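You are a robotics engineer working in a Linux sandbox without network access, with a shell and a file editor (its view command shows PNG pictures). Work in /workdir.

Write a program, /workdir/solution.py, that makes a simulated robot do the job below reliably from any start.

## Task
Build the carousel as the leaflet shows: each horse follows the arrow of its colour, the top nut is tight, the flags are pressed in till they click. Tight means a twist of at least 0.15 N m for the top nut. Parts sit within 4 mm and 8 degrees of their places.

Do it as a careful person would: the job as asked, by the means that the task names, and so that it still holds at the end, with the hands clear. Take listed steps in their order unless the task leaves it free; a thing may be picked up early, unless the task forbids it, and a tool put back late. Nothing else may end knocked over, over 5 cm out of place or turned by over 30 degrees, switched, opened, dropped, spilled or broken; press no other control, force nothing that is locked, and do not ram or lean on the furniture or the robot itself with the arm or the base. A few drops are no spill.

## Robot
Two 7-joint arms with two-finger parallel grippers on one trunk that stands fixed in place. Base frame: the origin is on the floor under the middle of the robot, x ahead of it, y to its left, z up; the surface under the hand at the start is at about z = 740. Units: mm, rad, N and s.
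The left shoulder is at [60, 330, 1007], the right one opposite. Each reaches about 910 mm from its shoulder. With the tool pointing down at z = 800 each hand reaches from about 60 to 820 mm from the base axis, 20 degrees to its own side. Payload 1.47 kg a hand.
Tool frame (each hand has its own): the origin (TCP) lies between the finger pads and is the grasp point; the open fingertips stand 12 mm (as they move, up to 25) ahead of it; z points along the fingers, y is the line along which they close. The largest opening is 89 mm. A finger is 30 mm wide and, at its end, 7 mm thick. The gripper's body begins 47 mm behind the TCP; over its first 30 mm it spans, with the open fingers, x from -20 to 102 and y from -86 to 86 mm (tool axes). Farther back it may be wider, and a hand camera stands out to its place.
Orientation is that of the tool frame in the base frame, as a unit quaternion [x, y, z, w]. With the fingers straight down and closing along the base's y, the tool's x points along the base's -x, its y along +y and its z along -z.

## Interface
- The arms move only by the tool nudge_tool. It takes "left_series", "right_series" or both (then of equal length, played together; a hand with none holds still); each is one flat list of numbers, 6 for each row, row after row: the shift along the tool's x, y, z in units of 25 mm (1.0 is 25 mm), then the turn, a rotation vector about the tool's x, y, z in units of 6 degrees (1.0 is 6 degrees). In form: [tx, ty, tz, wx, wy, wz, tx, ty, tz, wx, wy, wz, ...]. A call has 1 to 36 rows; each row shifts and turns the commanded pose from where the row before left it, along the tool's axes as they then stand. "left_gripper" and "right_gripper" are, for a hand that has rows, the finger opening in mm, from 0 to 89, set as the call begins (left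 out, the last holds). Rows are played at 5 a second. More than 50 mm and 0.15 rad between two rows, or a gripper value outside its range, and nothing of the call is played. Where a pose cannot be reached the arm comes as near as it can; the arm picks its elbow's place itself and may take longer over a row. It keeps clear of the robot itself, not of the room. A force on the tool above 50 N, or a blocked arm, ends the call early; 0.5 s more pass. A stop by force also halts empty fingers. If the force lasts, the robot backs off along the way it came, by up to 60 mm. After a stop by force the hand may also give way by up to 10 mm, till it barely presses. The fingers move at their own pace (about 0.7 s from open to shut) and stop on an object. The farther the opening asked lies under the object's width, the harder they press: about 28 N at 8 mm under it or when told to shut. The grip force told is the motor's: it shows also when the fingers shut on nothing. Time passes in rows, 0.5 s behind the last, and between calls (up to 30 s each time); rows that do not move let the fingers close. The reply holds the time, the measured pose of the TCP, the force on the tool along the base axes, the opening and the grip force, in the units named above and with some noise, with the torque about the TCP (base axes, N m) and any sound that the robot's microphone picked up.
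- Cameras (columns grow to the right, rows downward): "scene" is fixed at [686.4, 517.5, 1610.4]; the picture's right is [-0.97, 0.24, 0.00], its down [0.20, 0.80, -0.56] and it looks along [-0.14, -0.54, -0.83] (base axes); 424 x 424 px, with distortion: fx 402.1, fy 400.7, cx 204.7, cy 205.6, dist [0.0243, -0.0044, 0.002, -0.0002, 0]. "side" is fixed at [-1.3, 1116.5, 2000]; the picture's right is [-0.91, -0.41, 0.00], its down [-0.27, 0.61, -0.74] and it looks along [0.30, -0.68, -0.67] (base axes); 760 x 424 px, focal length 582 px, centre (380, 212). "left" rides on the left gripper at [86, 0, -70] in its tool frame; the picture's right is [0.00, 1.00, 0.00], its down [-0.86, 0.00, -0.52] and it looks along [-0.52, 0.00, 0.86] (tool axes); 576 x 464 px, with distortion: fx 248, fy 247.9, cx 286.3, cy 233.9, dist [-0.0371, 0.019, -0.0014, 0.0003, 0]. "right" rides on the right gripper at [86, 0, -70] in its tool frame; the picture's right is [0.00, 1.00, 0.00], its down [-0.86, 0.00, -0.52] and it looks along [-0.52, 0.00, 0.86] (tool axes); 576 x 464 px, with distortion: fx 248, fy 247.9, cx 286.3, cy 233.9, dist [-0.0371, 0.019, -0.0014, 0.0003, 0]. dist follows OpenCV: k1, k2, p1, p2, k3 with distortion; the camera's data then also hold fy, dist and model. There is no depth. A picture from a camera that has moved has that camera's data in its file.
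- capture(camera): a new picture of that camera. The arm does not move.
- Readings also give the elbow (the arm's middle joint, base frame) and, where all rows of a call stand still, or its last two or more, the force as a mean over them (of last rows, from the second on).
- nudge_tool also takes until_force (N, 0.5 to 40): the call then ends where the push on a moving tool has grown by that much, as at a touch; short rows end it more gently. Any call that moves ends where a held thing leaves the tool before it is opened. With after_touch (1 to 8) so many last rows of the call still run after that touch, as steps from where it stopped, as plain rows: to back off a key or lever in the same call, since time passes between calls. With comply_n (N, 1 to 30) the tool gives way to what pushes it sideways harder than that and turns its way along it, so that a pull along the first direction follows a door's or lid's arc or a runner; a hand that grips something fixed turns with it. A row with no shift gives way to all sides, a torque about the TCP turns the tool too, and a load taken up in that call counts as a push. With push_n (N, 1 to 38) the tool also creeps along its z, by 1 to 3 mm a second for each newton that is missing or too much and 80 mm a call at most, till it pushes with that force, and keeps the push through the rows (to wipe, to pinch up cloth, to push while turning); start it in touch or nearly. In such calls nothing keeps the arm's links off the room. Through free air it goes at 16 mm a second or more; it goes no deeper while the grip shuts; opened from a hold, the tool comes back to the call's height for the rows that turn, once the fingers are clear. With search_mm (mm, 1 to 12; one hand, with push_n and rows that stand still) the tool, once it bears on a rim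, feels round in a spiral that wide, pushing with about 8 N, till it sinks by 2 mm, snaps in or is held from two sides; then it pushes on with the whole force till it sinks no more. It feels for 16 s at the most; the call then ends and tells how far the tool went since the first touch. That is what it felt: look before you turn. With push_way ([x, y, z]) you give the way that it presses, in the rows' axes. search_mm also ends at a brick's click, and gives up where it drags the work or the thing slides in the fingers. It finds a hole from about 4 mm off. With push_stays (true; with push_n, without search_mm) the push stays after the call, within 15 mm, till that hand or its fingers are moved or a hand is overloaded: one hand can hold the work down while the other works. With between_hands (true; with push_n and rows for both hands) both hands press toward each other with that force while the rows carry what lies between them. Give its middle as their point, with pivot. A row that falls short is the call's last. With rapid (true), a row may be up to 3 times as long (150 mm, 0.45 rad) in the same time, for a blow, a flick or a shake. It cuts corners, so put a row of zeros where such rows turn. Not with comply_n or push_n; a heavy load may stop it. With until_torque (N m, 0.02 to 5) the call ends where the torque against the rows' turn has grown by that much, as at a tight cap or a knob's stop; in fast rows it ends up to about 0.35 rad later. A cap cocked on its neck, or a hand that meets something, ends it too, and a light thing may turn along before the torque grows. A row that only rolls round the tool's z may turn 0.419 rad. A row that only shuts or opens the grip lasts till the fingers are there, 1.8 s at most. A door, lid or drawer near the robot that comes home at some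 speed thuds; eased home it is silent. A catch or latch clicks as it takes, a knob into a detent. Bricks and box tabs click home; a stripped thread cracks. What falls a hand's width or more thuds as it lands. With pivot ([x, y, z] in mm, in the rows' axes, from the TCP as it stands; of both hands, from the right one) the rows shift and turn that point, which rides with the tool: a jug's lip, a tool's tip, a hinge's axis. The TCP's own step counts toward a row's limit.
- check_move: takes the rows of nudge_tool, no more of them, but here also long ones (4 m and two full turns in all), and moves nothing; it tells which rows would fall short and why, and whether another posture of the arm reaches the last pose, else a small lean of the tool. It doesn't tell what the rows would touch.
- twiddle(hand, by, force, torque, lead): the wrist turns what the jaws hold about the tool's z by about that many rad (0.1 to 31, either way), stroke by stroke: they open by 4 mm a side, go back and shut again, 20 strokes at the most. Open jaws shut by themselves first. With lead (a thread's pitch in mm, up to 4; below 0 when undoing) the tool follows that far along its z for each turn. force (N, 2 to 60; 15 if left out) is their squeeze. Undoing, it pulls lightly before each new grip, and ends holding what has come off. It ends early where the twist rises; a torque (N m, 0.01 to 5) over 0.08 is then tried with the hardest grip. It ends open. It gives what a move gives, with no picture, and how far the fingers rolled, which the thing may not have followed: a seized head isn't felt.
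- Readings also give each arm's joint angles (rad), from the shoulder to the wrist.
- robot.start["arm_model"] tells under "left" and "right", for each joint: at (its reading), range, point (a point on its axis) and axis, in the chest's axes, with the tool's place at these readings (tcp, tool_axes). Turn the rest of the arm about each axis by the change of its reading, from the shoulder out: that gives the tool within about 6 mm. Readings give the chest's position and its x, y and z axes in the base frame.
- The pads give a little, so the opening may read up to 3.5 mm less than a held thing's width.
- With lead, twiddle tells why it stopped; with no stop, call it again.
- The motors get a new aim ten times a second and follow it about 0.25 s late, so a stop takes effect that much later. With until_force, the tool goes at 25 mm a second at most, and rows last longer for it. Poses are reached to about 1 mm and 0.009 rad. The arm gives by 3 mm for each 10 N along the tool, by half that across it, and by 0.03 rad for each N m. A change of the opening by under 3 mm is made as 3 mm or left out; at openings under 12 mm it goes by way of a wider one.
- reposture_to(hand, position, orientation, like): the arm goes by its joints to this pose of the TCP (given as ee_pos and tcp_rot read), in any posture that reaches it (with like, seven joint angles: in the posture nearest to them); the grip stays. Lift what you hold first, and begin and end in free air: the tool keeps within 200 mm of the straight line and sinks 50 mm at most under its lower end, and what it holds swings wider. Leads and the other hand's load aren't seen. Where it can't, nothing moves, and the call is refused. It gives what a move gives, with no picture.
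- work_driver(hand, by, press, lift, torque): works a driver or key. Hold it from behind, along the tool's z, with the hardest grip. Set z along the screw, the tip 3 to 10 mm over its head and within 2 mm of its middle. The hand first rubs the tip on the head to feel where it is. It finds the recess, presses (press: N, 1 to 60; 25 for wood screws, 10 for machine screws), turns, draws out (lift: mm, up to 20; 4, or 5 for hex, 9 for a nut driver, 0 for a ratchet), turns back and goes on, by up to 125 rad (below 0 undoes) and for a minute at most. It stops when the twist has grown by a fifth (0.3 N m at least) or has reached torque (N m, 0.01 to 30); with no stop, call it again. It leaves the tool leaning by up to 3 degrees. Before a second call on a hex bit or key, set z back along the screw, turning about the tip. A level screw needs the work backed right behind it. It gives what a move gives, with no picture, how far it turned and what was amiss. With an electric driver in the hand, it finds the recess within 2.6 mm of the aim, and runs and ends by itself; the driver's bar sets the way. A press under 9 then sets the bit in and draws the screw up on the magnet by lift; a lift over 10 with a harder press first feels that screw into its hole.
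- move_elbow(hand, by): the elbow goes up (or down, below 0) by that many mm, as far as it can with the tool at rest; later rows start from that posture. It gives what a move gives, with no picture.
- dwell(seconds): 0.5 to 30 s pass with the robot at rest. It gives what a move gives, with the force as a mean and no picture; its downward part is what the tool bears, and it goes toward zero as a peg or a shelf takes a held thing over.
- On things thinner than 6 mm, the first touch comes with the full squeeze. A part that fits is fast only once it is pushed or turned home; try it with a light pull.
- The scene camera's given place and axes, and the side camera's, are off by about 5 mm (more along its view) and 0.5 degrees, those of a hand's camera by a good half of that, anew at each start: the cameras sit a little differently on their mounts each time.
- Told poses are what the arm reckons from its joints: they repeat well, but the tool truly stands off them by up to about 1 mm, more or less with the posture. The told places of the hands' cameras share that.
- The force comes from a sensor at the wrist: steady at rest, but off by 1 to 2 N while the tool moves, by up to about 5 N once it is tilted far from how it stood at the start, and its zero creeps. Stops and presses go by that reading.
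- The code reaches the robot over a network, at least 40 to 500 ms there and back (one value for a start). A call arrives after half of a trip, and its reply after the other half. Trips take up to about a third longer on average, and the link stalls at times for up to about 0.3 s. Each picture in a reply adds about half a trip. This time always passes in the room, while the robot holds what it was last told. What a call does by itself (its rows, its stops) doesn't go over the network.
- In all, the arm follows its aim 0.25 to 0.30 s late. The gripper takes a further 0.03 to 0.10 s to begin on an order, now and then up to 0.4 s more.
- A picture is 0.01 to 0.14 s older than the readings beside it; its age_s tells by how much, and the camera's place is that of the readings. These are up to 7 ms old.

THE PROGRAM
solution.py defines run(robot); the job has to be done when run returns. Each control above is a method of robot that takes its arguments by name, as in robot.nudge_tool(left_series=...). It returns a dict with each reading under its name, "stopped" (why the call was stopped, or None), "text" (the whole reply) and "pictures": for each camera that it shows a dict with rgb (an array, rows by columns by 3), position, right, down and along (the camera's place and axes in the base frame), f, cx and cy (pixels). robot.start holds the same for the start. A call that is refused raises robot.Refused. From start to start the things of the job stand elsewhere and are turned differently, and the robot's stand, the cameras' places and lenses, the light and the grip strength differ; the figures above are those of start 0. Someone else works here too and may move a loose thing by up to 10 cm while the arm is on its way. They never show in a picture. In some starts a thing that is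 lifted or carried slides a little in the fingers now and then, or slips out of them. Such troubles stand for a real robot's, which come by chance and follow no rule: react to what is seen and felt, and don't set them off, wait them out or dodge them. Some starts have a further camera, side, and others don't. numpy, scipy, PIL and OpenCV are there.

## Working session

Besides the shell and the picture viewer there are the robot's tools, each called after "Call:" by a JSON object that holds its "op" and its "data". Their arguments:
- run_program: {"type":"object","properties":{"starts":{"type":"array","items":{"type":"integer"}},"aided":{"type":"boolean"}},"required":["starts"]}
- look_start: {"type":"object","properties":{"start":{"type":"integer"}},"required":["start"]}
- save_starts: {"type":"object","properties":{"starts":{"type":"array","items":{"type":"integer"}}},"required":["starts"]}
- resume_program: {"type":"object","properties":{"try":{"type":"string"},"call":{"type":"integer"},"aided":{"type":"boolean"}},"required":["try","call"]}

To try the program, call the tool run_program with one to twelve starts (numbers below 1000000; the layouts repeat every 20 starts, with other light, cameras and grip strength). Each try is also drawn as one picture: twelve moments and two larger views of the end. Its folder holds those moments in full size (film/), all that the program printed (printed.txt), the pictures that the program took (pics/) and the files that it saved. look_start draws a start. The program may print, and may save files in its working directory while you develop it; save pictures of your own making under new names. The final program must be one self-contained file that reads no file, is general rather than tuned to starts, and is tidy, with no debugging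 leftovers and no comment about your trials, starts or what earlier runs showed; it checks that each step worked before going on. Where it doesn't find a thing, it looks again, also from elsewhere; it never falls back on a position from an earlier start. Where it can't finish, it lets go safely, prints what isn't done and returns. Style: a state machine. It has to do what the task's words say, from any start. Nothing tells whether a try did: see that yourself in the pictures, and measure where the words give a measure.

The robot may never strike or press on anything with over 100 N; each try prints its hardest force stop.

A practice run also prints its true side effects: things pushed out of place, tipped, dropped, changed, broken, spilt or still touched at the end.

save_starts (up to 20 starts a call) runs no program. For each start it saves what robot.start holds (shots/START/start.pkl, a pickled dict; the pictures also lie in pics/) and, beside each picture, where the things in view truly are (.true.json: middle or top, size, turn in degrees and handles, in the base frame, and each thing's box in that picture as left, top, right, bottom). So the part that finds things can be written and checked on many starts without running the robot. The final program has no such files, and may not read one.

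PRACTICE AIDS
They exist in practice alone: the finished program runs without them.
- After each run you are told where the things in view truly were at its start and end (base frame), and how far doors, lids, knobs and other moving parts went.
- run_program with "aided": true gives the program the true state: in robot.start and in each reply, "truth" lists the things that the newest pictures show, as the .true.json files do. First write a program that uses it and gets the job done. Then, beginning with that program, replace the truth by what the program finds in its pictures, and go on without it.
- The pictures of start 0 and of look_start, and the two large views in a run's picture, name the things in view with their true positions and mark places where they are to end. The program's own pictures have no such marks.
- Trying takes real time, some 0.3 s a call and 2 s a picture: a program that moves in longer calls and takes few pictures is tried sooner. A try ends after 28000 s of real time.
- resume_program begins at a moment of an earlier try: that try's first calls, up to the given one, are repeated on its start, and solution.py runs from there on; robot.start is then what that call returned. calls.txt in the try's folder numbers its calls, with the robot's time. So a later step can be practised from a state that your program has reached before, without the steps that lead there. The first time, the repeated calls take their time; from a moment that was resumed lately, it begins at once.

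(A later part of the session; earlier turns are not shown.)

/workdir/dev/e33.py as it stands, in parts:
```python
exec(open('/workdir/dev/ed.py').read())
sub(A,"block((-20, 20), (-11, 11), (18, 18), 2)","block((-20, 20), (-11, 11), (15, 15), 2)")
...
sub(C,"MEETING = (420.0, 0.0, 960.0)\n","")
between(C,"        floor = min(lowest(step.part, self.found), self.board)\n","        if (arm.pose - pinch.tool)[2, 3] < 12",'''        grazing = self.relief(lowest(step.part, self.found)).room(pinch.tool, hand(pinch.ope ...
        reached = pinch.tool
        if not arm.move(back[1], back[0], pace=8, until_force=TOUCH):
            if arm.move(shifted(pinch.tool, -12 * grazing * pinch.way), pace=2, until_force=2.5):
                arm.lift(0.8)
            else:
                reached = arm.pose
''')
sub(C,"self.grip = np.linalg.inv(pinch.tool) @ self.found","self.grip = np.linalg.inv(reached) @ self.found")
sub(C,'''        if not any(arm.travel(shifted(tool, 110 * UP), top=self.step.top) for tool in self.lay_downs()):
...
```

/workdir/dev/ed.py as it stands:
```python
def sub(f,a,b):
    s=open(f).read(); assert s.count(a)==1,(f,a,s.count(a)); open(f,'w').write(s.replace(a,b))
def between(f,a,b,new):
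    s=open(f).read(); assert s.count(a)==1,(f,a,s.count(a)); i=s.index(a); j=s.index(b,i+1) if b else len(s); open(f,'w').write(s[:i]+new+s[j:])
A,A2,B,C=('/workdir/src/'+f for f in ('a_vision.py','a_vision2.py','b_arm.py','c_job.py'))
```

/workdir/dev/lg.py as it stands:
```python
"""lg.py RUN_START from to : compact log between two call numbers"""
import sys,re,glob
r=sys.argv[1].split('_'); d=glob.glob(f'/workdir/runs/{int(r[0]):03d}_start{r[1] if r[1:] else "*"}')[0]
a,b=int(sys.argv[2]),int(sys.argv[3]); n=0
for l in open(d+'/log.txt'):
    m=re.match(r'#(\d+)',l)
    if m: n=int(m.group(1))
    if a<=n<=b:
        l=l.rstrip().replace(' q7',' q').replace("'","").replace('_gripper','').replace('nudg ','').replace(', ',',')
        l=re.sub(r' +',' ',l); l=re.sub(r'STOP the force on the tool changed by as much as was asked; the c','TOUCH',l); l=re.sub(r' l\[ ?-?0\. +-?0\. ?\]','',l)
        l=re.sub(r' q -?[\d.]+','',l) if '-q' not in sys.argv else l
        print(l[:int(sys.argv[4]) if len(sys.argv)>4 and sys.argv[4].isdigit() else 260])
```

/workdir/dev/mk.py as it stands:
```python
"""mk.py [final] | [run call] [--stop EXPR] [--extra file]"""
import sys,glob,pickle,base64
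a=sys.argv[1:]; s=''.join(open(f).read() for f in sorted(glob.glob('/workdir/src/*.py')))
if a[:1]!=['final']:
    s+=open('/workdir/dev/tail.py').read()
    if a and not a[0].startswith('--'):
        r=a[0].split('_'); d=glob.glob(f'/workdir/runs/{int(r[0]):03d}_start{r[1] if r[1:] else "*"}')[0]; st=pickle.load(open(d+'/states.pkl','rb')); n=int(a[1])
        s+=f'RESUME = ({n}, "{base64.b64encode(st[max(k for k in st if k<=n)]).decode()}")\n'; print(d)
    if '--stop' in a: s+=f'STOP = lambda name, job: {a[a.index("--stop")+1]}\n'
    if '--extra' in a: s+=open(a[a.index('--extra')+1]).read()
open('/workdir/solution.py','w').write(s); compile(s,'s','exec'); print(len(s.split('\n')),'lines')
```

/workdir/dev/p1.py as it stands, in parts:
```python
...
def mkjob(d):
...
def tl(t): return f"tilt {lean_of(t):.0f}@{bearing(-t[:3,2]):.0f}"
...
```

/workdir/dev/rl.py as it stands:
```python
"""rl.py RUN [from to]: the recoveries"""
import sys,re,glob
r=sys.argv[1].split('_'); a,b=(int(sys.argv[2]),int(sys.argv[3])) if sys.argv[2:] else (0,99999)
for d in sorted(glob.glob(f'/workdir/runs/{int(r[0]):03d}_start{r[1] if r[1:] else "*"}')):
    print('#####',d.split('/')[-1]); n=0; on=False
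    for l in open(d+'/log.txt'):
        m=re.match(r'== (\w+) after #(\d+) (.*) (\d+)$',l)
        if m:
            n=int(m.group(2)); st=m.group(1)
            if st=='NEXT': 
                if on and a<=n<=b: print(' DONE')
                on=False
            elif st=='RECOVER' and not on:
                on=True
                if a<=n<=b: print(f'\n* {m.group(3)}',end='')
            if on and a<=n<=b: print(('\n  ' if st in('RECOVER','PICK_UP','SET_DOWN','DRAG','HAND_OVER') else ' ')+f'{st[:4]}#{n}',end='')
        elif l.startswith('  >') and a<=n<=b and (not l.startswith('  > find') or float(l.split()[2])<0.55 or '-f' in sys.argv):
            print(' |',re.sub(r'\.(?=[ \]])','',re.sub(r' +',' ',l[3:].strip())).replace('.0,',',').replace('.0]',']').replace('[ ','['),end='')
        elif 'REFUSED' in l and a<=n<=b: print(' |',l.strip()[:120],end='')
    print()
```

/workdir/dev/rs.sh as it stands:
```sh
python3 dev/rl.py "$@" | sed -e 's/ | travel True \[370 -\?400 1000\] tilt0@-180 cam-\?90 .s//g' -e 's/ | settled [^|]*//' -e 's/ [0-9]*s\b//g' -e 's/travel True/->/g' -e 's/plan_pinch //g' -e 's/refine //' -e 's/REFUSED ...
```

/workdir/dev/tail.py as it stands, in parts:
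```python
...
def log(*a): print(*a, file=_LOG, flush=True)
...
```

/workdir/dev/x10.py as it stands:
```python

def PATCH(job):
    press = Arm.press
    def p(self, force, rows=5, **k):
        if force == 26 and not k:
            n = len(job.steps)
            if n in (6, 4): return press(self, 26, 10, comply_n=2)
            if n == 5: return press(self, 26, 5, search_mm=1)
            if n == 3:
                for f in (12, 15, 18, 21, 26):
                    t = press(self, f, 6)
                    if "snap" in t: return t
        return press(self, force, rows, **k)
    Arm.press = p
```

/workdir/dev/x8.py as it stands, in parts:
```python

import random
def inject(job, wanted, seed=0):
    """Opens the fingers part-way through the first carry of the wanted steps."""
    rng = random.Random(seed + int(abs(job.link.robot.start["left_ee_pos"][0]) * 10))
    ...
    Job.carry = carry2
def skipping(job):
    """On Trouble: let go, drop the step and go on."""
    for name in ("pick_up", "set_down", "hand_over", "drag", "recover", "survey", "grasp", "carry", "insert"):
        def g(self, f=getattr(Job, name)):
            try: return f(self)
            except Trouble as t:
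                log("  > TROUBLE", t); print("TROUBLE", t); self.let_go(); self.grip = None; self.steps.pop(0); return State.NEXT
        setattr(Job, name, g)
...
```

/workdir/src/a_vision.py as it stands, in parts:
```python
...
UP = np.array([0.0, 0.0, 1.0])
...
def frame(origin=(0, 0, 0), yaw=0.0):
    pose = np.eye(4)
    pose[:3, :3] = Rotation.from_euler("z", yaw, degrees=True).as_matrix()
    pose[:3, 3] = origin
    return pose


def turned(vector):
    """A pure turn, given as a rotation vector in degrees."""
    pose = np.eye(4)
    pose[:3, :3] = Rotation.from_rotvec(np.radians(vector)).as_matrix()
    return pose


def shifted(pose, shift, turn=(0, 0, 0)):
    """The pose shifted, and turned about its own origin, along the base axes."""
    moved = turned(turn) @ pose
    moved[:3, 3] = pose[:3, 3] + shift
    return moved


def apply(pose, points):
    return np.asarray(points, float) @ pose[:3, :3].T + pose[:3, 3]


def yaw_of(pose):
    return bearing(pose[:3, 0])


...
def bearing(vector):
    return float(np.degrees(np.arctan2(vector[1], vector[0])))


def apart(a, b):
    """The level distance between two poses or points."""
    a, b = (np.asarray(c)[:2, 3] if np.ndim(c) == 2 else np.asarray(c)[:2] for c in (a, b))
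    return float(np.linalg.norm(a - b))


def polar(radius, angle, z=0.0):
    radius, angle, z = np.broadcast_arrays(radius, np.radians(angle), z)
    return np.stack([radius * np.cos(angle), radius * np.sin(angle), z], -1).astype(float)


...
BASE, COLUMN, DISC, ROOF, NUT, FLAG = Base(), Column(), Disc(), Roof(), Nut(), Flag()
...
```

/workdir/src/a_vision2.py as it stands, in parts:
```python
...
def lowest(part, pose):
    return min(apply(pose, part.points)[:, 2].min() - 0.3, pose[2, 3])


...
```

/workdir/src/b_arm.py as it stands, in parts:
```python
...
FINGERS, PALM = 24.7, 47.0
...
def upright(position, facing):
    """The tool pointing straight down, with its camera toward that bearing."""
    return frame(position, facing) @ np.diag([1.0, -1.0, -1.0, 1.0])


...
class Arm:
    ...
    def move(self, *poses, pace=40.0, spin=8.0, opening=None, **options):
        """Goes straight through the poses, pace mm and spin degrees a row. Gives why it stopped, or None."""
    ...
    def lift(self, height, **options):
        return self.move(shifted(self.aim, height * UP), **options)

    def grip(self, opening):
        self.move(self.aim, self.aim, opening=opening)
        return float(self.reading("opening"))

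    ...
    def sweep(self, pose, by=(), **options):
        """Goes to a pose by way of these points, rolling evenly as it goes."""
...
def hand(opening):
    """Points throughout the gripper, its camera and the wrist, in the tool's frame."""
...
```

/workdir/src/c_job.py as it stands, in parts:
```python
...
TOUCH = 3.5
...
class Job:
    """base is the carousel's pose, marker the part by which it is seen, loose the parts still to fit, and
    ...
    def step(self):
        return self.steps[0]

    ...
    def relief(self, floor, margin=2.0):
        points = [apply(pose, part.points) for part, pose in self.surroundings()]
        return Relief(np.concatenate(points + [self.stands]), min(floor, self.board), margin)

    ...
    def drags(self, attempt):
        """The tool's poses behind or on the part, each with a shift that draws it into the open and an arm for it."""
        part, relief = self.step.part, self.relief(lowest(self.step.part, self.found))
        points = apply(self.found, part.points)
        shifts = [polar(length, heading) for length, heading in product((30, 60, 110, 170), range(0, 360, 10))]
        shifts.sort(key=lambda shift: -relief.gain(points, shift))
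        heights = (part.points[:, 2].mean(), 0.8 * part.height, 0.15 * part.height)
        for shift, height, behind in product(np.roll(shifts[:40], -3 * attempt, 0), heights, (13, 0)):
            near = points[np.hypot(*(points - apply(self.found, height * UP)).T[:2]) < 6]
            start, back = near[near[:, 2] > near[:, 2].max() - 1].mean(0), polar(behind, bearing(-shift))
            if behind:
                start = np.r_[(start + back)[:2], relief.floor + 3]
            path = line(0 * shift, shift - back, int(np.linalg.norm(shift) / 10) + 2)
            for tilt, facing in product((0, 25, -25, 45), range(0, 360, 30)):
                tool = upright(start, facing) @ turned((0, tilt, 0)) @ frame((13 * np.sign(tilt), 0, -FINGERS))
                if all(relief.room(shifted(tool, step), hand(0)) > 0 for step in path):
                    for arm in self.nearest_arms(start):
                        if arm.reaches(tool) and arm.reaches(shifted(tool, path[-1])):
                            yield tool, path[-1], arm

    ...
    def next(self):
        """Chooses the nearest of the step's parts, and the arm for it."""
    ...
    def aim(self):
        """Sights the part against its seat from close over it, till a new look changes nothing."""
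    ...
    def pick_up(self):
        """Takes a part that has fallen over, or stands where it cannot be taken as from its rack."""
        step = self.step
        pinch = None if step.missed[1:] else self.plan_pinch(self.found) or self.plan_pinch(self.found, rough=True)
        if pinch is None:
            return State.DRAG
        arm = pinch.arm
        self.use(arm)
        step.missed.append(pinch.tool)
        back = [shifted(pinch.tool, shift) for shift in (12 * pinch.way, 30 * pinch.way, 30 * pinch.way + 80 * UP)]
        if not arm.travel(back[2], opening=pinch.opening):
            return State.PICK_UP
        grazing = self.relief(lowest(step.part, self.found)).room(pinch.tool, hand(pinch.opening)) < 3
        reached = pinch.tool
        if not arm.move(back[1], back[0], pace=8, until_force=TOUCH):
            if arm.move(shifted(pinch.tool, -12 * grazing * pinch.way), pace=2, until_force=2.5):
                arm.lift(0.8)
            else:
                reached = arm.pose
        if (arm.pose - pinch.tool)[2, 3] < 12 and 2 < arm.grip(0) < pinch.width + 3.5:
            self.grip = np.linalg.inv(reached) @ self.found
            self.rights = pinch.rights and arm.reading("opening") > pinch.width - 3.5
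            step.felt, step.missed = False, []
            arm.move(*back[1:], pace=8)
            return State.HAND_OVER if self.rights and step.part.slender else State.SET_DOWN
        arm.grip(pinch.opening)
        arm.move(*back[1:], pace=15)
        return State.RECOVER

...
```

```bash
cd /workdir; sh dev/rs.sh 33 2>&1 | sed -e 's/ TRUE[^|]*err/ e/' | cut -c1-210
```

```text
##### 033_start100

* white horse
  RECO#61 | 0.65 [556 101 749] ax31@-73 y-52 e [0 1 -1]
  PICK#79 | left [570 57 845] tilt1@-73 cam107 m17 w6 op20 rights False | -> [570 57 955] tilt1@-73 cam107
  SET_#85 | -> [452 89 892] tilt60@-162 cam18
  RECO#93 | 0.62 [560 123 756] ax75@-163 y18 e [6 2 -3]
  PICK#112 | left [478 98 801] tilt0@-163 cam17 m17 w6 op20 rights False | -> [478 98 911] tilt0@-163 cam17
  SET_#118 | -> [475 75 899] tilt15@-132 cam48
  RECO#126 | 0.62 [537 145 763] ax82@-132 y-145 e [2 2 -2]
  PICK#145 | left [536 143 782] tilt8@35 cam-132 m32 w6 op20 rights True | -> [537 142 892] tilt8@35 cam-132
  HAND#151 | -> [500 -66 900] tilt60@90 cam-90 | -> [501 -159 1025] tilt30@-90 cam180 CARR#160 AIM#163 INSE#165 RELE#169 CHEC#171 DONE

* teal horse
  RECO#187 | 0.70 [577 163 762] ax0@-161 y-84 e [0 -0 -1]

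* pink horse
  RECO#239 | 0.59 [623 55 768] ax0@66 y49 e [1 0 -0]
  PICK#257 | left [624 55 882] tilt0@66 cam-114 m17 w6 op20 rights False | -> [624 55 992] tilt0@66 cam-114
  SET_#262 | -> [494 65 949] tilt40@-102 cam-102
  RECO#270 | 0.60 [507 119 787] ax110@-103 y-102 e [1 1 1]
  PICK#288 | left [504 107 801] tilt5@-100 cam77 m37 w6 op20 rights True | -> [505 107 911] tilt5@-100 cam77
  HAND#294 | -> [502 104 900] tilt60@70 cam70 | -> [460 -10 997] tilt45@-110 cam-20 CARR#303 AIM#306 INSE#308 RELE#312 CHEC#314 DONE

* white horse
  RECO#329 | 0.69 [598 153 773] ax90@-115 y-55 e [-0 2 -0]
  PICK#347 | left [593 143 790] tilt1@-25 cam65 m37 w6 op20 rights True | -> [594 143 900] tilt1@-25 cam65
  HAND#354 | -> [498 -68 900] tilt60@90 cam90 | -> [498 -158 1021] tilt30@-90 cam0 CARR#363 AIM#366 INSE#368 RELE#372 CHEC#374 DONE

* teal horse
  RECO#389 | 0.82 [494 246 753] ax78@-9 y-99 e [-1 1 1]
  PICK#407 | left [588 232 790] tilt3@-9 cam171 m17 w6 op20 rights False | -> [588 232 900] tilt3@-9 cam171
  SET_#414 | -> [469 69 882] tilt15@-132 cam48
  RECO#422 | 0.86 [535 143 753] ax90@-132 y138 e [1 1 1]
  PICK#441 | left [528 134 775] tilt1@-42 cam-132 m35 w6 op20 rights True | -> [529 134 885] tilt1@-42 cam-132
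  HAND#448 | -> [498 -68 900] tilt60@90 cam-90 | -> [498 -160 1020] tilt30@-90 cam90 CARR#457 AIM#460 INSE#462 RELE#467 CHEC#469 DONE

* pink horse
  RECO#485 | 0.87 [441 317 755] ax91@-92 y-2 e [1 2 1]
  PICK#503 | left [440 306 775] tilt3@178 cam88 m35 w6 op20 rights True | -> [439 306 885] tilt3@178 cam88
  HAND#510 | -> [498 -68 900] tilt60@90 cam90 | -> [498 -161 1019] tilt30@-90 cam-90 CARR#519 AIM#523 INSE#525 RELE#529 CHEC#531 DONE

##### 033_start102

* white horse
  RECO#62 | 0.86 [523 190 757] ax91@78 y168 e [-0 -2 3]
  PICK#80 | NONE | left [520 227 776] tilt0@-180 cam0 m4 w74 op88 rights False | -> [520 227 886] tilt0@-180 cam0
  SET_#86 | -> [486 111 874] tilt1@108 cam-72
  RECO#94 | 0.89 [453 101 757] ax93@1 y91 e [-1 -1 1]
  PICK#113 | left [464 102 775] tilt1@91 cam-179 m35 w6 op20 rights True | -> [464 102 885] tilt1@91 cam-179
  HAND#120 | REFUSED reposture_to it found no way there; nothing moved | -> [500 -66 900] tilt60@90 cam90 | -> [500 -159 1020] tilt30@-90 cam-90 CARR#130 AIM#133 INSE#135 RELE#139 CHEC#141 DONE

* teal horse
  RECO#173 | 0.61 [600 135 751] ax50@-63 y-62 e [1 -1 0]
  PICK#191 | left [601 132 782] tilt40@118 cam-63 m34 w6 op20 rights True | -> [601 132 892] tilt40@118 cam-63
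  HAND#197 | -> [500 -66 900] tilt60@90 cam-90 | -> [500 -154 1010] tilt30@-90 cam-180 CARR#206 AIM#209 INSE#211 RELE#215 CHEC#217 DONE

* pink horse
  RECO#233 | 0.70 [493 168 763] ax0@176 y-80 e [0 -1 0]

* white horse
  RECO#285 | 0.90 [605 199 757] ax82@110 y22 e [1 -2 1]
  PICK#303 | left [603 206 778] tilt7@110 cam-70 m10 w6 op20 rights False | -> [603 206 888] tilt7@110 cam-70
  SET_#310 | -> [493 63 892] tilt15@78 cam-102
  RECO#318 | 0.90 [492 53 755] ax91@78 y-12 e [-0 -2 1]
  PICK#337 | right [492 65 777] tilt8@168 cam78 m34 w6 op20 rights True | -> [488 65 887] tilt8@168 cam78
  HAND#345 | -> [500 -66 900] tilt60@-90 cam90 | -> [500 26 1020] tilt30@90 cam-90 CARR#354 AIM#357 INSE#361 RELE#365 CHEC#367 DONE

* teal horse
  RECO#381 | 0.64 [525 163 749] ax2@51 y54 e [0 -2 0]

* pink horse
  RECO#431 | 0.59 [513 214 780] ax99@-35 y3 e [-1 -0 1]
  PICK#449 | left [522 210 795] tilt9@93 cam147 m36 w6 op20 rights True | -> [524 213 905] tilt9@93 cam147
  HAND#455 | -> [498 -68 900] tilt60@90 cam90 | -> [497 -189 998] tilt45@-90 cam-0 CARR#464 AIM#467 INSE#469 RELE#473 CHEC#475 DONE

##### 033_start103

* white horse
  RECO#64 | 0.86 [552 203 765] ax90@94 y4 e [1 -2 1]
  PICK#82 | NONE | left [534 302 783] tilt0@-180 cam-30 m2 w19 op26 rights False | -> [534 302 893] tilt0@-180 cam-30
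  RECO#87 | 0.88 [550 203 765] ax90@93 y3 e [1 -2 2]
  PICK#106 | NONE | left [534 269 784] tilt0@-180 cam170 m1 w74 op88 rights False | -> [534 269 894] tilt0@-180 cam170
  RECO#113 | 0.89 [552 195 767] ax93@95 y6 e [-0 -2 2]
  PICK#132 | NONE | left [528 262 788] tilt0@-180 cam-10 m3 w74 op88 rights False | -> [528 262 898] tilt0@-180 cam-10
  RECO#139 | 0.90 [563 193 774] ax101@107 y21 e [-0 -1 0]
  PICK#158 | left [561 213 793] tilt4@-73 cam107 m6 w31 op45 rights False | -> [561 213 903] tilt4@-73 cam107
  SET_#165 | -> [481 74 894] tilt15@-132 cam48
  RECO#173 | 0.62 [483 76 787] ax110@47 y31 e [1 -0 1]
  PICK#192 | left [492 83 801] tilt7@-2 cam-135 m36 w6 op20 rights True | -> [494 81 910] tilt7@-2 cam-135
  HAND#198 | -> [500 -64 900] tilt60@90 cam90 | -> [501 -184 997] tilt45@-90 cam-0 CARR#207 AIM#210 INSE#212 RELE#217 CHEC#219 DONE

* teal horse
  RECO#237 | 0.81 [616 106 757] ax88@76 y-14 e [1 -2 1]
  PICK#255 | left [614 118 779] tilt15@166 cam76 m33 w6 op20 rights True | -> [607 120 887] tilt15@166 cam76
  HAND#262 | -> [500 -64 900] tilt60@90 cam-90 | -> [501 -157 1020] tilt30@-90 cam90 CARR#271 AIM#274 INSE#280 AIM#286 INSE#290 AIM#296 INSE#300 AIM#304 INSE#310 RELE#314 CHEC#316 DONE

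* pink horse
  RECO#331 | 0.88 [518 150 753] ax74@33 y-59 e [-1 -1 0]
  PICK#349 | left [588 196 795] tilt1@-147 cam-147 m17 w6 op20 rights False | -> [588 196 905] tilt1@-147 cam-147
  SET_#355 | -> [476 70 884] tilt15@-132 cam48
  RECO#363 | 0.86 [539 138 754] ax91@-133 y137 e [1 1 1]
  PICK#382 | right [532 130 775] tilt1@-43 cam-133 m35 w6 op20 rights True | -> [532 130 885] tilt1@-43 cam-133
  HAND#390 | -> [504 100 900] tilt60@-90 cam90 | -> [504 192 1020] tilt30@90 cam-90 CARR#399 AIM#402 INSE#406 RELE#411 CHEC#413 DONE

* white horse
  RECO#428 | 0.74 [599 205 750] ax1@-44 y-150 e [0 -0 1]

* teal horse
  RECO#480 | 0.66 [560 93 763] ax81@156 y155 e [1 -0 -1]
  PICK#498 | left [544 101 789] tilt9@-25 cam156 m34 w6 op20 rights True | -> [544 100 899] tilt9@-25 cam156
  HAND#504 | -> [504 100 900] tilt60@90 cam-90 | -> [504 11 1009] tilt30@-90 cam-180 CARR#513 AIM#516 INSE#522 RELE#526 CHEC#528 DONE

* pink horse
  RECO#544 | 0.87 [527 20 773] ax102@127 y-138 e [1 -1 1]
  PICK#562 | left [511 26 793] tilt28@-99 cam139 m31 w6 op20 rights True | -> [503 19 899] tilt28@-99 cam139
  HAND#568 | -> [504 100 900] tilt60@90 cam-90 | -> [505 -42 955] tilt60@-90 cam-90 CARR#577 AIM#581 INSE#583 RELE#588 CHEC#590 DONE

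##### 033_start104

* white horse
  RECO#61 | 0.70 [562 125 749] ax1@-144 y-64 e [1 -0 0]

* teal horse
  RECO#114 | 0.85 [646 -10 780] ax105@-77 y19 e [1 1 2]
  PICK#133 | left [659 -22 801] tilt24@54 cam-66 m31 w6 op20 rights True | -> [668 -19 908] tilt24@54 cam-66
  HAND#141 | -> [500 -68 901] tilt60@90 cam-90 | -> [500 -211 955] tilt60@-90 cam-90 CARR#150 AIM#153 INSE#155 RELE#160 CHEC#162 DONE

* pink horse
  RECO#177 | 0.66 [589 87 769] ax1@-27 y19 e [0 0 1]

* white horse
  RECO#230 | 0.77 [611 129 750] ax0@-4 y177 e [0 0 1]

* teal horse
  RECO#283 | 0.66 [558 95 762] ax80@165 y172 e [2 -1 -1]
  PICK#301 | left [541 100 790] tilt10@-8 cam165 m30 w6 op20 rights True | -> [541 101 900] tilt10@-8 cam165
  HAND#308 | -> [500 -68 901] tilt60@90 cam-90 | -> [500 -156 1011] tilt30@-90 cam180
  SET_#316 | -> [513 -42 906] tilt0@-117 cam-117
  RECO#324 | 0.65 [523 -22 762] ax80@-116 y-130 e [1 1 -1]
  PICK#344 | right [484 -101 797] tilt5@-116 cam64 m17 w6 op20 rights False | -> [484 -101 907] tilt5@-116 cam64
  SET_#350 | -> [511 -108 900] tilt15@-74 cam106
  RECO#358 | 0.60 [484 -15 763] ax81@-74 y-78 e [-0 1 -1]
  PICK#377 | right [486 -22 784] tilt9@102 cam-74 m36 w6 op20 rights True | -> [486 -22 894] tilt9@102 cam-74
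  HAND#383 | -> [500 -68 901] tilt60@-90 cam90 | -> [501 22 1022] tilt30@90 cam-0 CARR#392 AIM#395 INSE#397 RELE#401 CHEC#403 DONE

* pink horse
  RECO#417 | 0.71 [490 298 764] ax1@78 y-132 e [1 -0 1]
```

```bash
cd /workdir && python3 dev/lg.py 33_103 268 316 200 | grep -v "^ T "; python3 dev/lg.py 33_104 304 316 200 | grep -v "^ T "
```

```text
#268 751.5 r n2 {right: 0.0} [500.6,-127.2,967.1] b89.9 [ 0.1 -28.5] F [1.0,0.5,0.6] Mz -0.02 op 6.0
#269 753.0 l n2 {left: 26.0} [499.6,-64.8,898.7] b-89.8 [ 0.3 49.6] F [-0.2,0.2,0.2] Mz 0.03 op 26.1
#270 755.2 l n8 [499.0,39.0,958.1] b-89.9 [-0. 49.6] F [-0.7,0.1,0.1] Mz 0.09 op 26.1
#271 760.2 repo l n0 [369.2,399.4,999.0] b90.2 [0.2 0.1] F [-0.2,0.0,0.0] Mz 0.0 op 26.1
 > travel True [ 370. 400. 1000.] tilt0@-180 cam90 0s
== CARRY after #271 teal horse 14
#272 761.6 r n1 [500.4,-127.3,987.4] b89.9 [ 0.2 -28.6] F [0.1,0.6,0.9] Mz 0.0 op 6.0
#273 767.7 r n24 [626.4,-28.1,987.4] b-61.2 [-0. 0.] F [0.1,0.7,0.6] Mz 0.0 op 6.0
#274 PIC right
 measure_grip teal horse 41 (first 29 max 42) [624.26 -25.27 886.39] y28.9 l[ 1.87 -3.47] d [-2.14 2.83 -0.01] grip [ -3.52 0.51 101.01] sw [3.94 0.03]
 locate base 181 (first 181 max 181) [601.37 18.96 768.9 ] y-1.3 d [0.41 0.35 0. ] True
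== AIM after #274 teal horse 14
#275 773.9 r n17 {until_force: 3.5} [626.2,-24.5,903.5] b-61.5 [-2.1 3.2] F [0.3,0.7,0.9] Mz -0.01 op 6.0
#276 PIC right
 locate base 184 (first 184 max 184) [601.34 19.08 768.9 ] y-1.3 d [-0.02 0.12 0. ] True
 measure_grip teal horse 31 (first 20 max 31) [626.91 -25.73 798.6 ] y28.3 l[-0.29 0.2 ] d [-0.82 1.63 -3.88] grip [ -5.6 0.47 104.76] sw [ 3.52 -0.12]
#277 777.2 r n1 {until_force: 3.5} [627.0,-26.2,907.5] b-61.0 [-1.8 2.9] F [0.0,0.8,0.5] Mz -0.01 op 6.0
#278 PIC right
 locate base 182 (first 182 max 182) [601.15 19.21 768.9 ] y-1.4 d [-0.19 0.12 0. ] True
 measure_grip teal horse 28 (first 22 max 30) [627.75 -28.47 806.36] y29.2 l[ 0.08 -0.39] d [ 0.67 -1.64 3.76] grip [ -3.62 0.68 101.1 ] sw [ 3.76 -0.01]
#279 780.5 r n1 {until_force: 3.5} [626.2,-24.0,903.6] b-61.5 [-1.8 3.1] F [0.0,0.6,0.7] Mz 0.0 op 6.0
#280 PIC right
 locate base 182 (first 182 max 183) [601.25 18.94 768.9 ] y-1.4 d [ 0.11 -0.27 -0. ] True
 measure_grip teal horse 27 (first 27 max 36) [628.62 -29.77 802.82] y28.5 l[-1.55 3.19] d [ 1.6 -3.23 0.35] grip [ -0.01 0.81 100.97] sw [-0.01 -0.27]
== INSERT after #280 teal horse 14
#281 785.4 r n7 {until_force: 3.5} [627.6,-27.2,873.6] b-61.3 [-0.5 -0.2] F [0.0,0.5,0.6] Mz -0.01 op 6.0
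#282 786.2 r n1 [626.1,-27.8,873.1] b-61.3 [-0.5 -0.1] F [0.1,0.6,0.7] Mz 0.0 op 6.0
#283 787.1 r n1 [626.2,-27.7,873.3] b-61.3 [-0.5 -0.1] F [0.1,0.6,0.6] Mz 0.0 op 6.0
#284 788.7 r n7 {until_force: 7.0} [626.9,-27.0,868.3] b-61.3 [-0.5 -0.1] F [0.2,0.5,1.4] Mz 0.0 op 6.0 TOUCH
#285 806.0 r n5 {push_n: 10,search_mm: 3} [628.2,-28.8,867.5] b-61.8 [-0.7 -0.9] F [0.8,3.0,6.6] Mz -0.01 op 6.0 [the right tool went since the first touch: [0.7,-1.9,-0.6]]
#286 807.4 r n4 [628.2,-31.5,897.3] b-61.4 [-0.2 -0.1] F [0.0,0.5,0.3] Mz -0.01 op 6.0
== AIM after #286 teal horse 14
#287 808.5 r n2 {until_force: 3.5} [626.1,-27.5,902.0] b-61.4 [-0.2 -0.1] F [0.3,0.6,0.5] Mz -0.01 op 6.0
#288 PIC right
 locate base 175 (first 175 max 175) [603.25 17.92 768.9 ] y-0.8 d [ 1.99 -1.02 -0. ] True
 measure_grip teal horse 31 (first 31 max 37) [624.77 -25.5 800.85] y28.7 l[ 0.87 -2.12] d [-0.99 2.13 -0.17] grip [ -2.36 0.66 101.15] sw [ 2.26 -0.01]
#289 813.1 r n1 {until_force: 3.5} [628.5,-26.6,903.2] b-60.9 [-1.3 1.9] F [0.3,0.5,0.4] Mz -0.01 op 6.0
#290 PIC right
 locate base 179 (first 179 max 180) [603.49 18.17 768.9 ] y-0.8 d [ 0.25 0.24 -0. ] True
 measure_grip teal horse 35 (first 25 max 35) [628.87 -27.72 802.12] y29.1 l[ 0.27 -0.77] d [-0.12 0.56 0.08] grip [ -2.9 0.5 101.05] sw [ 3.11 -0.02]
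== INSERT after #290 teal horse 14
#291 818.1 r n7 {until_force: 3.5} [628.1,-26.6,872.6] b-60.9 [-1.4 2.6] F [0.2,0.6,0.9] Mz -0.01 op 6.0
#292 818.9 r n1 [628.3,-26.5,873.0] b-60.9 [-1.4 2.6] F [0.1,0.7,1.0] Mz 0.0 op 6.0
#293 819.8 r n1 [628.2,-26.5,872.9] b-60.9 [-1.4 2.6] F [0.0,0.7,0.9] Mz 0.0 op 6.0
#294 821.5 r n7 {until_force: 7.0} [629.1,-26.3,867.6] b-60.9 [-1.4 2.6] F [-0.2,0.4,1.0] Mz -0.01 op 6.0 TOUCH
#295 838.7 r n5 {push_n: 10,search_mm: 3} [631.2,-24.4,867.1] b-61.6 [-1.2 2.6] F [-2.6,0.3,8.9] Mz -0.02 op 6.0 [the right tool went since the first touch: [1.7,1.6,-0.8]]
#296 840.2 r n4 [630.9,-25.8,897.1] b-61.1 [-1.3 2.6] F [0.2,0.3,0.7] Mz -0.01 op 6.0
== AIM after #296 teal horse 14
#297 841.2 r n2 {until_force: 3.5} [628.4,-25.6,903.2] b-60.6 [-1.8 2.9] F [0.1,0.4,0.6] Mz -0.01 op 6.0
#298 PIC right
 locate base 179 (first 179 max 179) [605.59 17.99 768.9 ] y-0.0 d [ 2.1 -0.18 -0. ] True
 measure_grip teal horse 37 (first 37 max 38) [632.02 -32.91 802.42] y29.2 l[-1.91 3.59] d [ 2.37 -4.49 0.26] grip [ 2.19 0.64 101.09] sw [-0.69 -0.22]
#299 845.7 r n1 {until_force: 3.5} [631.0,-26.0,903.2] b-59.7 [-0.2 -0.7] F [0.2,0.6,0.6] Mz 0.0 op 6.0
#300 PIC right
 locate base 175 (first 175 max 175) [605.25 18.41 768.9 ] y-0.0 d [-0.35 0.43 0. ] True
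 measure_grip teal horse 37 (first 37 max 37) [632.06 -27.41 802.19] y30.0 l[-0.47 0.29] d [ 0.09 -0.36 0.09] grip [ 2.54 0.75 100.99] sw [-0.92 -0.28]
== INSERT after #300 teal horse 14
#301 851.3 r n7 {until_force: 3.5} [632.3,-25.3,873.0] b-59.7 [ 0.1 -0.7] F [0.1,0.9,0.8] Mz 0.01 op 6.0
#302 853.0 r n7 {until_force: 7.0} [632.7,-25.3,867.2] b-59.7 [ 0.1 -0.7] F [-0.2,0.5,1.8] Mz -0.01 op 6.0 TOUCH
#303 870.3 r n5 {push_n: 10,search_mm: 3} [634.4,-23.0,866.7] b-60.3 [ 0. -1.1] F [-2.6,0.5,9.0] Mz -0.02 op 6.0 [the right tool went since the first touch: [1.5,2.0,-0.6]]
#304 871.7 r n4 [634.1,-25.0,896.5] b-59.5 [-0.2 -0.8] F [0.0,0.7,0.3] Mz -0.01 op 6.0
== AIM after #304 teal horse 14
#305 872.8 r n2 {until_force: 3.5} [632.0,-26.6,903.6] b-59.5 [ 0.2 -1. ] F [0.3,0.5,0.7] Mz 0.0 op 6.0
#306 PIC right
 locate base 176 (first 176 max 176) [605.43 17.82 768.9 ] y0.0 d [ 0.19 -0.59 0. ] True
 measure_grip teal horse 29 (first 25 max 32) [630.17 -22.85 787.28] y30.5 l[ 0.65 -1.59] d [ -2.12 4.49 -15.3 ] grip [ -2.14 0.39 116.38] sw [ 0.7 -0.11]
#307 877.7 r n4 {until_force: 3.5} [633.1,-28.4,918.8] b-60.0 [-0.2 0.4] F [0.1,0.6,0.5] Mz 0.0 op 6.0
#308 PIC right
 locate base 172 (first 172 max 173) [605.84 17.77 768.9 ] y0.0 d [ 0.41 -0.05 -0. ] True
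 measure_grip teal horse 35 (first 35 max 35) [634.15 -31.65 817.75] y29.9 l[-0.27 1.15] d [ 2.08 -4.16 15.34] grip [ 2.61 0.67 101.08] sw [-0.72 -0.32]
#309 882.0 r n4 {until_force: 3.5} [632.2,-26.4,902.9] b-60.0 [ 0.2 -1. ] F [0.1,0.4,0.7] Mz 0.0 op 6.0
#310 PIC right
 locate base 174 (first 174 max 174) [605.56 18.1 768.9 ] y0.1 d [-0.28 0.33 -0. ] True
 measure_grip teal horse 33 (first 25 max 33) [633.87 -29.29 801.93] y29.8 l[-1.05 1.63] d [ 1.29 -2.12 0.14] grip [ 5.09 0.61 100.89] sw [-2.93 -0.26]
== INSERT after #310 teal horse 14
#311 886.5 r n7 {until_force: 3.5} [631.7,-27.9,873.0] b-60.1 [ 1.3 -2.8] F [0.1,0.9,0.7] Mz 0.0 op 6.0
#312 887.4 r n1 [631.7,-28.0,873.0] b-60.1 [ 1.3 -2.8] F [0.2,0.9,0.6] Mz 0.0 op 6.0
#313 888.2 r n1 [631.7,-28.0,873.0] b-60.1 [ 1.3 -2.8] F [0.2,1.0,0.7] Mz 0.01 op 6.0
#314 890.3 r n7 {until_force: 7.0} [630.7,-27.9,851.9] b-60.0 [ 1.2 -3. ] F [0.5,1.7,1.2] Mz 0.01 op 6.0
== RELEASE after #314 teal horse 14
#315 891.6 r n2 {right: 17.0} [630.7,-27.9,851.9] b-60.2 [ 1.4 -2.7] F [0.2,0.6,1.0] Mz 0.0 op 16.8
#316 893.1 r n4 [631.5,-28.3,905.2] b-60.2 [ 1.4 -2.7] F [0.4,0.7,0.8] Mz 0.0 op 16.8
== CHECK after #316 teal horse 14
#304 772.7 l n13 {until_force: 3.5} [540.9,100.4,800.4] b164.4 [10.3 -1.4] F [-0.4,-0.2,-0.1] Mz -0.03 op 19.5
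#305 776.3 l n12 {until_force: 2.5} [540.9,100.1,777.0] b164.5 [10.2 -1.5] F [-0.9,0.4,0.8] Mz -0.02 op 19.5 TOUCH
#306 777.2 l n1 [540.9,100.0,777.6] b164.4 [10.3 -1.4] F [-0.7,-0.3,0.1] Mz -0.04 op 19.5
#307 778.7 l n2 {left: 0.0} [541.0,100.1,777.7] b164.4 [10.3 -1.4] F [-0.9,-0.2,0.1] Mz -0.03 op 8.2
#308 782.7 l n16 [540.3,100.9,898.4] b164.5 [10.3 -1.4] F [-1.0,-0.1,0.1] Mz -0.04 op 8.2
== HAND_OVER after #308 teal horse 11
#309 785.8 l n3 [539.6,100.8,998.0] b164.6 [10.2 -1.2] F [-0.9,-0.2,-0.3] Mz -0.03 op 8.2
#310 789.2 repo l n0 [500.0,-68.5,998.8] b-90.3 [ 0.1 49.7] F [-1.2,0.1,-1.3] Mz 0.15 op 8.2
#311 790.7 l n3 [500.2,-68.0,899.8] b-90.3 [ 0.1 49.7] F [-0.9,0.3,-0.7] Mz 0.13 op 8.2
 > travel True [500. -68. 901.] tilt60@90 cam-90 1s
#312 793.6 repo r n0 [500.0,-156.2,1011.1] b180.0 [ -0.1 -28.5] F [0.8,-0.6,0.5] Mz 0.06 op 16.8
 > travel True [ 500. -156. 1011.] tilt30@-90 cam180 0s
#313 796.2 r n12 {until_force: 3.5,right: 24.0} [500.5,-138.6,979.5] b179.9 [ -0.2 -28.5] F [0.8,-0.4,0.6] Mz 0.06 op 24.2 TOUCH
#314 797.4 r n2 {right: 24.0} [500.6,-138.7,979.7] b179.9 [ -0.2 -28.5] F [0.8,-0.2,0.6] Mz 0.06 op 24.2
#315 799.2 r n5 [500.2,-171.8,1037.8] b179.9 [ -0.3 -28.5] F [0.9,-0.4,0.5] Mz 0.07 op 24.2
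#316 802.1 repo r n0 [369.7,-400.5,1000.4] b-89.9 [-0.1 -0.1] F [0.4,0.6,0.4] Mz 0.0 op 24.2
 > travel True [ 370. -400. 1000.] tilt0@-180 cam-90 0s
== SET_DOWN after #316 teal horse 11
```

```bash
cd /workdir && cat > dev/e34.py <<'E'
exec(open('/workdir/dev/ed.py').read())
between(C,"        grazing = self.relief(","        if (arm.pose - pinch.tool)[2, 3] < 12",'''        floor = min(lowest(step.part, self.found), self.board)
        grazing = apply(pinch.tool, hand(pinch.opening))[:, 2].min() < floor + 3
        if not arm.move(back[1], back[0], pace=8, until_force=TOUCH):
            if arm.move(shifted(pinch.tool, -12 * grazing * pinch.way), pace=2, until_force=2.5):
                arm.lift(0.8)
''')
sub(C,"self.grip = np.linalg.inv(reached) @ self.found","self.grip = np.linalg.inv(pinch.tool) @ self.found")
E
python3 dev/e34.py; cat > dev/p5.py <<'E'
"""p5.py n seed: flags lying close to the base"""
import sys
argv=sys.argv[:]; __name__='x'; exec(open('/workdir/dev/p1.py').read())
n,seed=int(argv[1]),int(argv[2]); rng=np.random.default_rng(seed)
ds=[d for d in D if 'flag' in d['part']]
k=0
while k<n:
    d=ds[rng.integers(len(ds))]; job,part=mkjob(d)
    at=job.base[:3,3]+polar(rng.uniform(80,102),rng.uniform(-60,240))
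    pose=frame((0,0,0),rng.uniform(0,360))@turned((0,90,0))@frame(yaw=rng.choice([90,270]))
    pose=shifted(pose,np.r_[at[:2],job.board]-np.r_[apply(pose,part.height/2*UP)[:2],lowest(part,pose)])
    r=np.hypot(*(apply(pose,part.points)-job.base[:3,3]).T[:2])
    if r.min()<75.5: continue
    k+=1; t0=time.time(); job.found=pose; c=apply(pose,part.height/2*UP)
    print(f"{c[:2].round()} r{apart(c,job.base):.0f} rmax{r.max():.0f} b{bearing(c-job.base[:3,3]):.0f}",end=' ')
    g=next(job.drags(0),None); print('DRAG',g and (tl(g[0]),f'cam{yaw_of(g[0]):.0f}',g[0][:3,3].round(),g[1].round(),g[2].side),f'{time.time()-t0:.0f}s',flush=True)
E
timeout 550 python3 dev/p5.py 20 1
```

```text
[694.  -9.] r101 rmax123 b-17 DRAG None 34s
[681.  70.] r97 rmax114 b31 DRAG ('tilt 25@60', 'cam60', array([692.,  65., 789.]), array([-71.,  84.,   0.]), 'left') 2s
[686.  22.] r89 rmax96 b1 DRAG None 4s
[605. 106.] r86 rmax93 b86 DRAG None 3s
[589. 121.] r101 rmax117 b95 DRAG ('tilt 45@90', 'cam-90', array([597., 124., 780.]), array([-73.,   0.,   0.]), 'left') 2s
[544. 101.] r97 rmax118 b124 DRAG ('tilt 25@120', 'cam-60', array([538., 103., 789.]), array([-28.,  10.,   0.]), 'right') 2s
[617. 109.] r92 rmax107 b78 DRAG ('tilt 45@120', 'cam-60', array([625., 122., 784.]), array([ 0., 30.,  0.]), 'left') 1s
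[552. 107.] r99 rmax120 b118 DRAG ('tilt 45@90', 'cam-90', array([562., 122., 780.]), array([-37.,  21.,   0.]), 'left') 2s
[518.  76.] r98 rmax116 b145 DRAG ('tilt 25@120', 'cam-60', array([517.,  82., 789.]), array([ 0., 30.,  0.]), 'right') 2s
[695.  16.] r98 rmax118 b-3 DRAG None 5s
[507. -19.] r99 rmax119 b-157 DRAG ('tilt 25@-180', 'cam0', array([491.,  -4., 781.]), array([  42., -116.,    0.]), 'left') 2s
[695.  -6.] r101 rmax123 b-15 DRAG None 28s
[557. 100.] r89 rmax100 b117 DRAG None 5s
[498.   6.] r100 rmax117 b-172 DRAG ('tilt 45@-180', 'cam0', array([480.,  23., 780.]), array([  63., -172.,    0.]), 'left') 2s
[514.  34.] r85 rmax93 b171 DRAG None 4s
[525.  67.] r87 rmax94 b147 DRAG None 3s
[514.  70.] r97 rmax106 b149 DRAG ('tilt 45@-180', 'cam0', array([501.,  65., 786.]), array([10., 59.,  0.]), 'right') 3s
[507.  57.] r98 rmax119 b158 DRAG ('tilt 25@-180', 'cam0', array([499.,  54., 781.]), array([ 0., 73.,  0.]), 'right') 2s
[677. -20.] r88 rmax97 b-27 DRAG None 4s
[501.  25.] r97 rmax105 b177 DRAG ('tilt 45@-180', 'cam0', array([490.,  19., 780.]), array([13., 72.,  0.]), 'right') 2s
```

```bash
cd /workdir && cat > dev/e35.py <<'E'
exec(open('/workdir/dev/ed.py').read())
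sub(C,'''            for tilt, facing in product((0, 25, -25, 45), range(0, 360, 30)):
                tool = upright(start, facing) @ turned((0, tilt, 0)) @ frame((13 * np.sign(tilt), 0, -FINGERS))
''','''            for lean, facing in product(leans, range(0, 360, 30)):
                tool = upright(start, facing) @ lean
''')
sub(C,'''        for shift, height, behind in product(''','''        leans = [turned((0, tilt, 0)) @ frame((13 * np.sign(tilt), 0, -FINGERS)) for tilt in (0, 25, -25, 45)]
        leans += [turned((roll, 0, 0)) @ frame((edge, -roll / 8, -FINGERS)) for roll in (40, -40) for edge in (11, -11)]
        for shift, height, behind in product(''')
E
cp src/c_job.py dev/c_job_v6.py; python3 dev/e35.py; timeout 550 python3 dev/p5.py 20 1
```

```text
[694.  -9.] r101 rmax123 b-17 DRAG ('tilt 40@-90', 'cam0', array([727., -16., 775.]), array([-118., -140.,    0.]), 'right') 2s
[681.  70.] r97 rmax114 b31 DRAG ('tilt 25@60', 'cam60', array([692.,  65., 789.]), array([-71.,  84.,   0.]), 'left') 4s
[686.  22.] r89 rmax96 b1 DRAG None 28s
[605. 106.] r86 rmax93 b86 DRAG ('tilt 40@60', 'cam150', array([594., 123., 784.]), array([-59.,  10.,   0.]), 'left') 1s
[589. 121.] r101 rmax117 b95 DRAG ('tilt 45@90', 'cam-90', array([597., 124., 780.]), array([-73.,   0.,   0.]), 'left') 2s
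[544. 101.] r97 rmax118 b124 DRAG ('tilt 40@60', 'cam150', array([546., 115., 775.]), array([-40.,  15.,   0.]), 'left') 1s
[617. 109.] r92 rmax107 b78 DRAG ('tilt 40@90', 'cam180', array([600., 119., 783.]), array([-110.,    0.,    0.]), 'left') 1s
[552. 107.] r99 rmax120 b118 DRAG ('tilt 40@60', 'cam150', array([549., 116., 783.]), array([-26.,  15.,   0.]), 'left') 1s
[518.  76.] r98 rmax116 b145 DRAG ('tilt 40@90', 'cam180', array([505.,  82., 776.]), array([ 0., 43.,  0.]), 'left') 1s
[695.  16.] r98 rmax118 b-3 DRAG None 13s
[507. -19.] r99 rmax119 b-157 DRAG ('tilt 40@150', 'cam-120', array([494., -11., 775.]), array([  42., -116.,    0.]), 'right') 1s
[695.  -6.] r101 rmax123 b-15 DRAG ('tilt 40@-90', 'cam0', array([722.,  -8., 774.]), array([-118., -140.,    0.]), 'right') 2s
[557. 100.] r89 rmax100 b117 DRAG ('tilt 40@60', 'cam150', array([547., 114., 783.]), array([-23.,  19.,   0.]), 'left') 1s
[498.   6.] r100 rmax117 b-172 DRAG ('tilt 45@-180', 'cam0', array([480.,  23., 780.]), array([  63., -172.,    0.]), 'left') 2s
[514.  34.] r85 rmax93 b171 DRAG ('tilt 40@180', 'cam-90', array([500.,  16., 784.]), array([  -0., -110.,    0.]), 'left') 1s
[525.  67.] r87 rmax94 b147 DRAG ('tilt 40@180', 'cam90', array([509.,  72., 784.]), array([ 0., 60.,  0.]), 'right') 5s
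[514.  70.] r97 rmax106 b149 DRAG ('tilt 40@90', 'cam180', array([496.,  64., 774.]), array([13., 72.,  0.]), 'left') 2s
[507.  57.] r98 rmax119 b158 DRAG ('tilt 40@150', 'cam-120', array([496.,  35., 775.]), array([ 0., 73.,  0.]), 'right') 2s
[677. -20.] r88 rmax97 b-27 DRAG ('tilt 40@-90', 'cam0', array([694., -29., 775.]), array([-118., -140.,    0.]), 'right') 2s
[501.  25.] r97 rmax105 b177 DRAG ('tilt 40@150', 'cam-120', array([485.,  28., 784.]), array([  58., -160.,    0.]), 'right') 3s
```

```bash
cd /workdir && python3 - <<'E'
s=open('/workdir/dev/x8.py').read()
i=s.index('def skipping'); j=s.index('def PATCH')
open('/workdir/dev/x10.py','w').write('''
import random
'''+s[i:j]+'''
def PATCH(job):
    rng = random.Random(int(abs(job.link.robot.start["left_ee_pos"][0]) * 10))
    carry, nxt = Job.carry, Job.next
    angles = [90, 150, 20, 60, 180, 120]; rng.shuffle(angles)
    def next2(self):
        self.steps = [s for s in self.steps if not isinstance(s.part, Horse) and s.part is not NUT][:7 - len(self.done)]
        return nxt(self)
    def carry2(self):
        if self.step.tries["dropped"] or self.step.part is not FLAG: return carry(self)
        self.step.tries["dropped"] = 1
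        a = angles.pop(); arm = self.arm
        tool = upright(self.base[:3, 3] + polar(95, a, 82), a + 90 if a < 100 else a - 90)
        arm.lift(960 - arm.aim[2, 3]); arm.sweep(shifted(tool, 100 * UP)); arm.move(tool, pace=8, until_force=4)
        log("   INJECT at", arm.pose[:3, 3]); arm.grip(12); arm.lift(100); raise Slipped
    Job.carry, Job.next = carry2, next2
    skipping(job)
''')
E
python3 dev/mk.py --extra dev/x10.py
```

```text
2065 lines
```

Call:
{"op": "run_program", "data": {"starts": [105,106], "aided": true}}

```text
start 105: the program ran to its end; ended at 2617 s after 932 calls; force stops 0; side effects: none; picture: runs/034_start105/film.png
truly, at the start (base frame, mm): striped column middle [578.0, -305.0, 793.0], turned -90.0 degrees; pink horse middle [483.0, 335.0, 800.0], turned -90.0 degrees; white horse middle [568.0, 255.0, 800.0], turned -90.0 degrees; teal horse middle [483.0, 255.0, 800.0], turned -90.0 degrees; pink horse middle [483.0, 175.0, 800.0], turned -90.0 degrees; white horse middle [568.0, 335.0, 800.0], turned -90.0 degrees; teal horse middle [568.0, 175.0, 800.0], turned -90.0 degrees; canopy disc middle [663.0, -185.0, 772.0], turned -90.0 degrees; striped roof middle [503.0, -165.0, 770.0], turned -90.0 degrees; top nut middle [488.0, -290.0, 766.0], turned 90.0 degrees; flag peg middle [658.0, 343.0, 774.0], turned -90.0 degrees; flag peg middle [658.0, 301.0, 774.0], turned -90.0 degrees; flag peg middle [658.0, 259.0, 774.0], turned -90.0 degrees; flag peg middle [658.0, 217.0, 774.0], turned -90.0 degrees; flag peg middle [658.0, 175.0, 774.0], turned -90.0 degrees; flag peg middle [658.0, 133.0, 774.0], turned -90.0 degrees
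truly, at the end (base frame, mm): striped column middle [650.0, 51.0, 812.0], turned -94.0 degrees; pink horse middle [590.0, 368.0, 800.0], turned -98.0 degrees; white horse middle [664.0, 281.0, 800.0], turned -97.0 degrees; teal horse middle [579.0, 288.0, 800.0], turned -98.0 degrees; pink horse middle [561.0, 215.0, 800.0], turned -98.0 degrees; white horse middle [674.0, 357.0, 800.0], turned -98.0 degrees; teal horse middle [654.0, 202.0, 800.0], turned -97.0 degrees; canopy disc middle [650.0, 53.0, 867.0], turned -109.0 degrees; striped roof middle [650.0, 52.0, 885.0], turned -105.0 degrees; top nut middle [509.0, -253.0, 766.0], turned 83.0 degrees; flag peg middle [624.0, 155.0, 753.0], turned -92.0 degrees; flag peg middle [708.0, 25.0, 879.0], turned -109.0 degrees; flag peg middle [752.0, 42.0, 753.0], turned -10.0 degrees; flag peg middle [598.0, 5.0, 880.0], turned -120.0 degrees; flag peg middle [660.0, -17.0, 880.0], turned -110.0 degrees; flag peg middle [732.0, 145.0, 774.0], turned -97.0 degrees
TROUBLE cannot get back the flag
The carousel is built.
calls 929 real 5046 sim 2617.0

start 106: the program ran to its end; ended at 1032 s after 450 calls; force stops 0; side effects: none; picture: runs/034_start106/film.png
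truly, at the start (base frame, mm): striped column middle [578.0, -305.0, 793.0], turned -90.0 degrees; pink horse middle [483.0, 335.0, 800.0], turned -90.0 degrees; white horse middle [568.0, 255.0, 800.0], turned -90.0 degrees; teal horse middle [483.0, 255.0, 800.0], turned -90.0 degrees; pink horse middle [483.0, 175.0, 800.0], turned -90.0 degrees; white horse middle [568.0, 335.0, 800.0], turned -90.0 degrees; teal horse middle [568.0, 175.0, 800.0], turned -90.0 degrees; canopy disc middle [663.0, -185.0, 772.0], turned -90.0 degrees; striped roof middle [503.0, -165.0, 770.0], turned -90.0 degrees; top nut middle [488.0, -290.0, 766.0], turned 90.0 degrees; flag peg middle [658.0, 343.0, 774.0], turned -90.0 degrees; flag peg middle [658.0, 301.0, 774.0], turned -90.0 degrees; flag peg middle [658.0, 259.0, 774.0], turned -90.0 degrees; flag peg middle [658.0, 217.0, 774.0], turned -90.0 degrees; flag peg middle [658.0, 175.0, 774.0], turned -90.0 degrees; flag peg middle [658.0, 133.0, 774.0], turned -90.0 degrees
truly, at the end (base frame, mm): striped column middle [596.0, 19.0, 812.0], turned -90.0 degrees; pink horse middle [483.0, 335.0, 800.0], turned -90.0 degrees; white horse middle [568.0, 255.0, 800.0], turned -90.0 degrees; teal horse middle [483.0, 255.0, 800.0], turned -90.0 degrees; pink horse middle [483.0, 175.0, 800.0], turned -90.0 degrees; white horse middle [568.0, 335.0, 800.0], turned -90.0 degrees; teal horse middle [568.0, 175.0, 800.0], turned -90.0 degrees; canopy disc middle [595.0, 19.0, 867.0], turned -93.0 degrees; striped roof middle [596.0, 19.0, 885.0], turned -94.0 degrees; top nut middle [488.0, -290.0, 766.0], turned 90.0 degrees; flag peg middle [688.0, 33.0, 753.0], turned 1.0 degrees; flag peg middle [659.0, 8.0, 880.0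], turned -89.0 degrees; flag peg middle [623.0, -45.0, 880.0], turned -99.0 degrees; flag peg middle [630.0, 65.0, 879.0], turned -90.0 degrees; flag peg middle [658.0, 175.0, 774.0], turned -90.0 degrees; flag peg middle [559.0, -41.0, 880.0], turned -100.0 degrees
The carousel is built.
calls 448 real 1732 sim 1031.6
```

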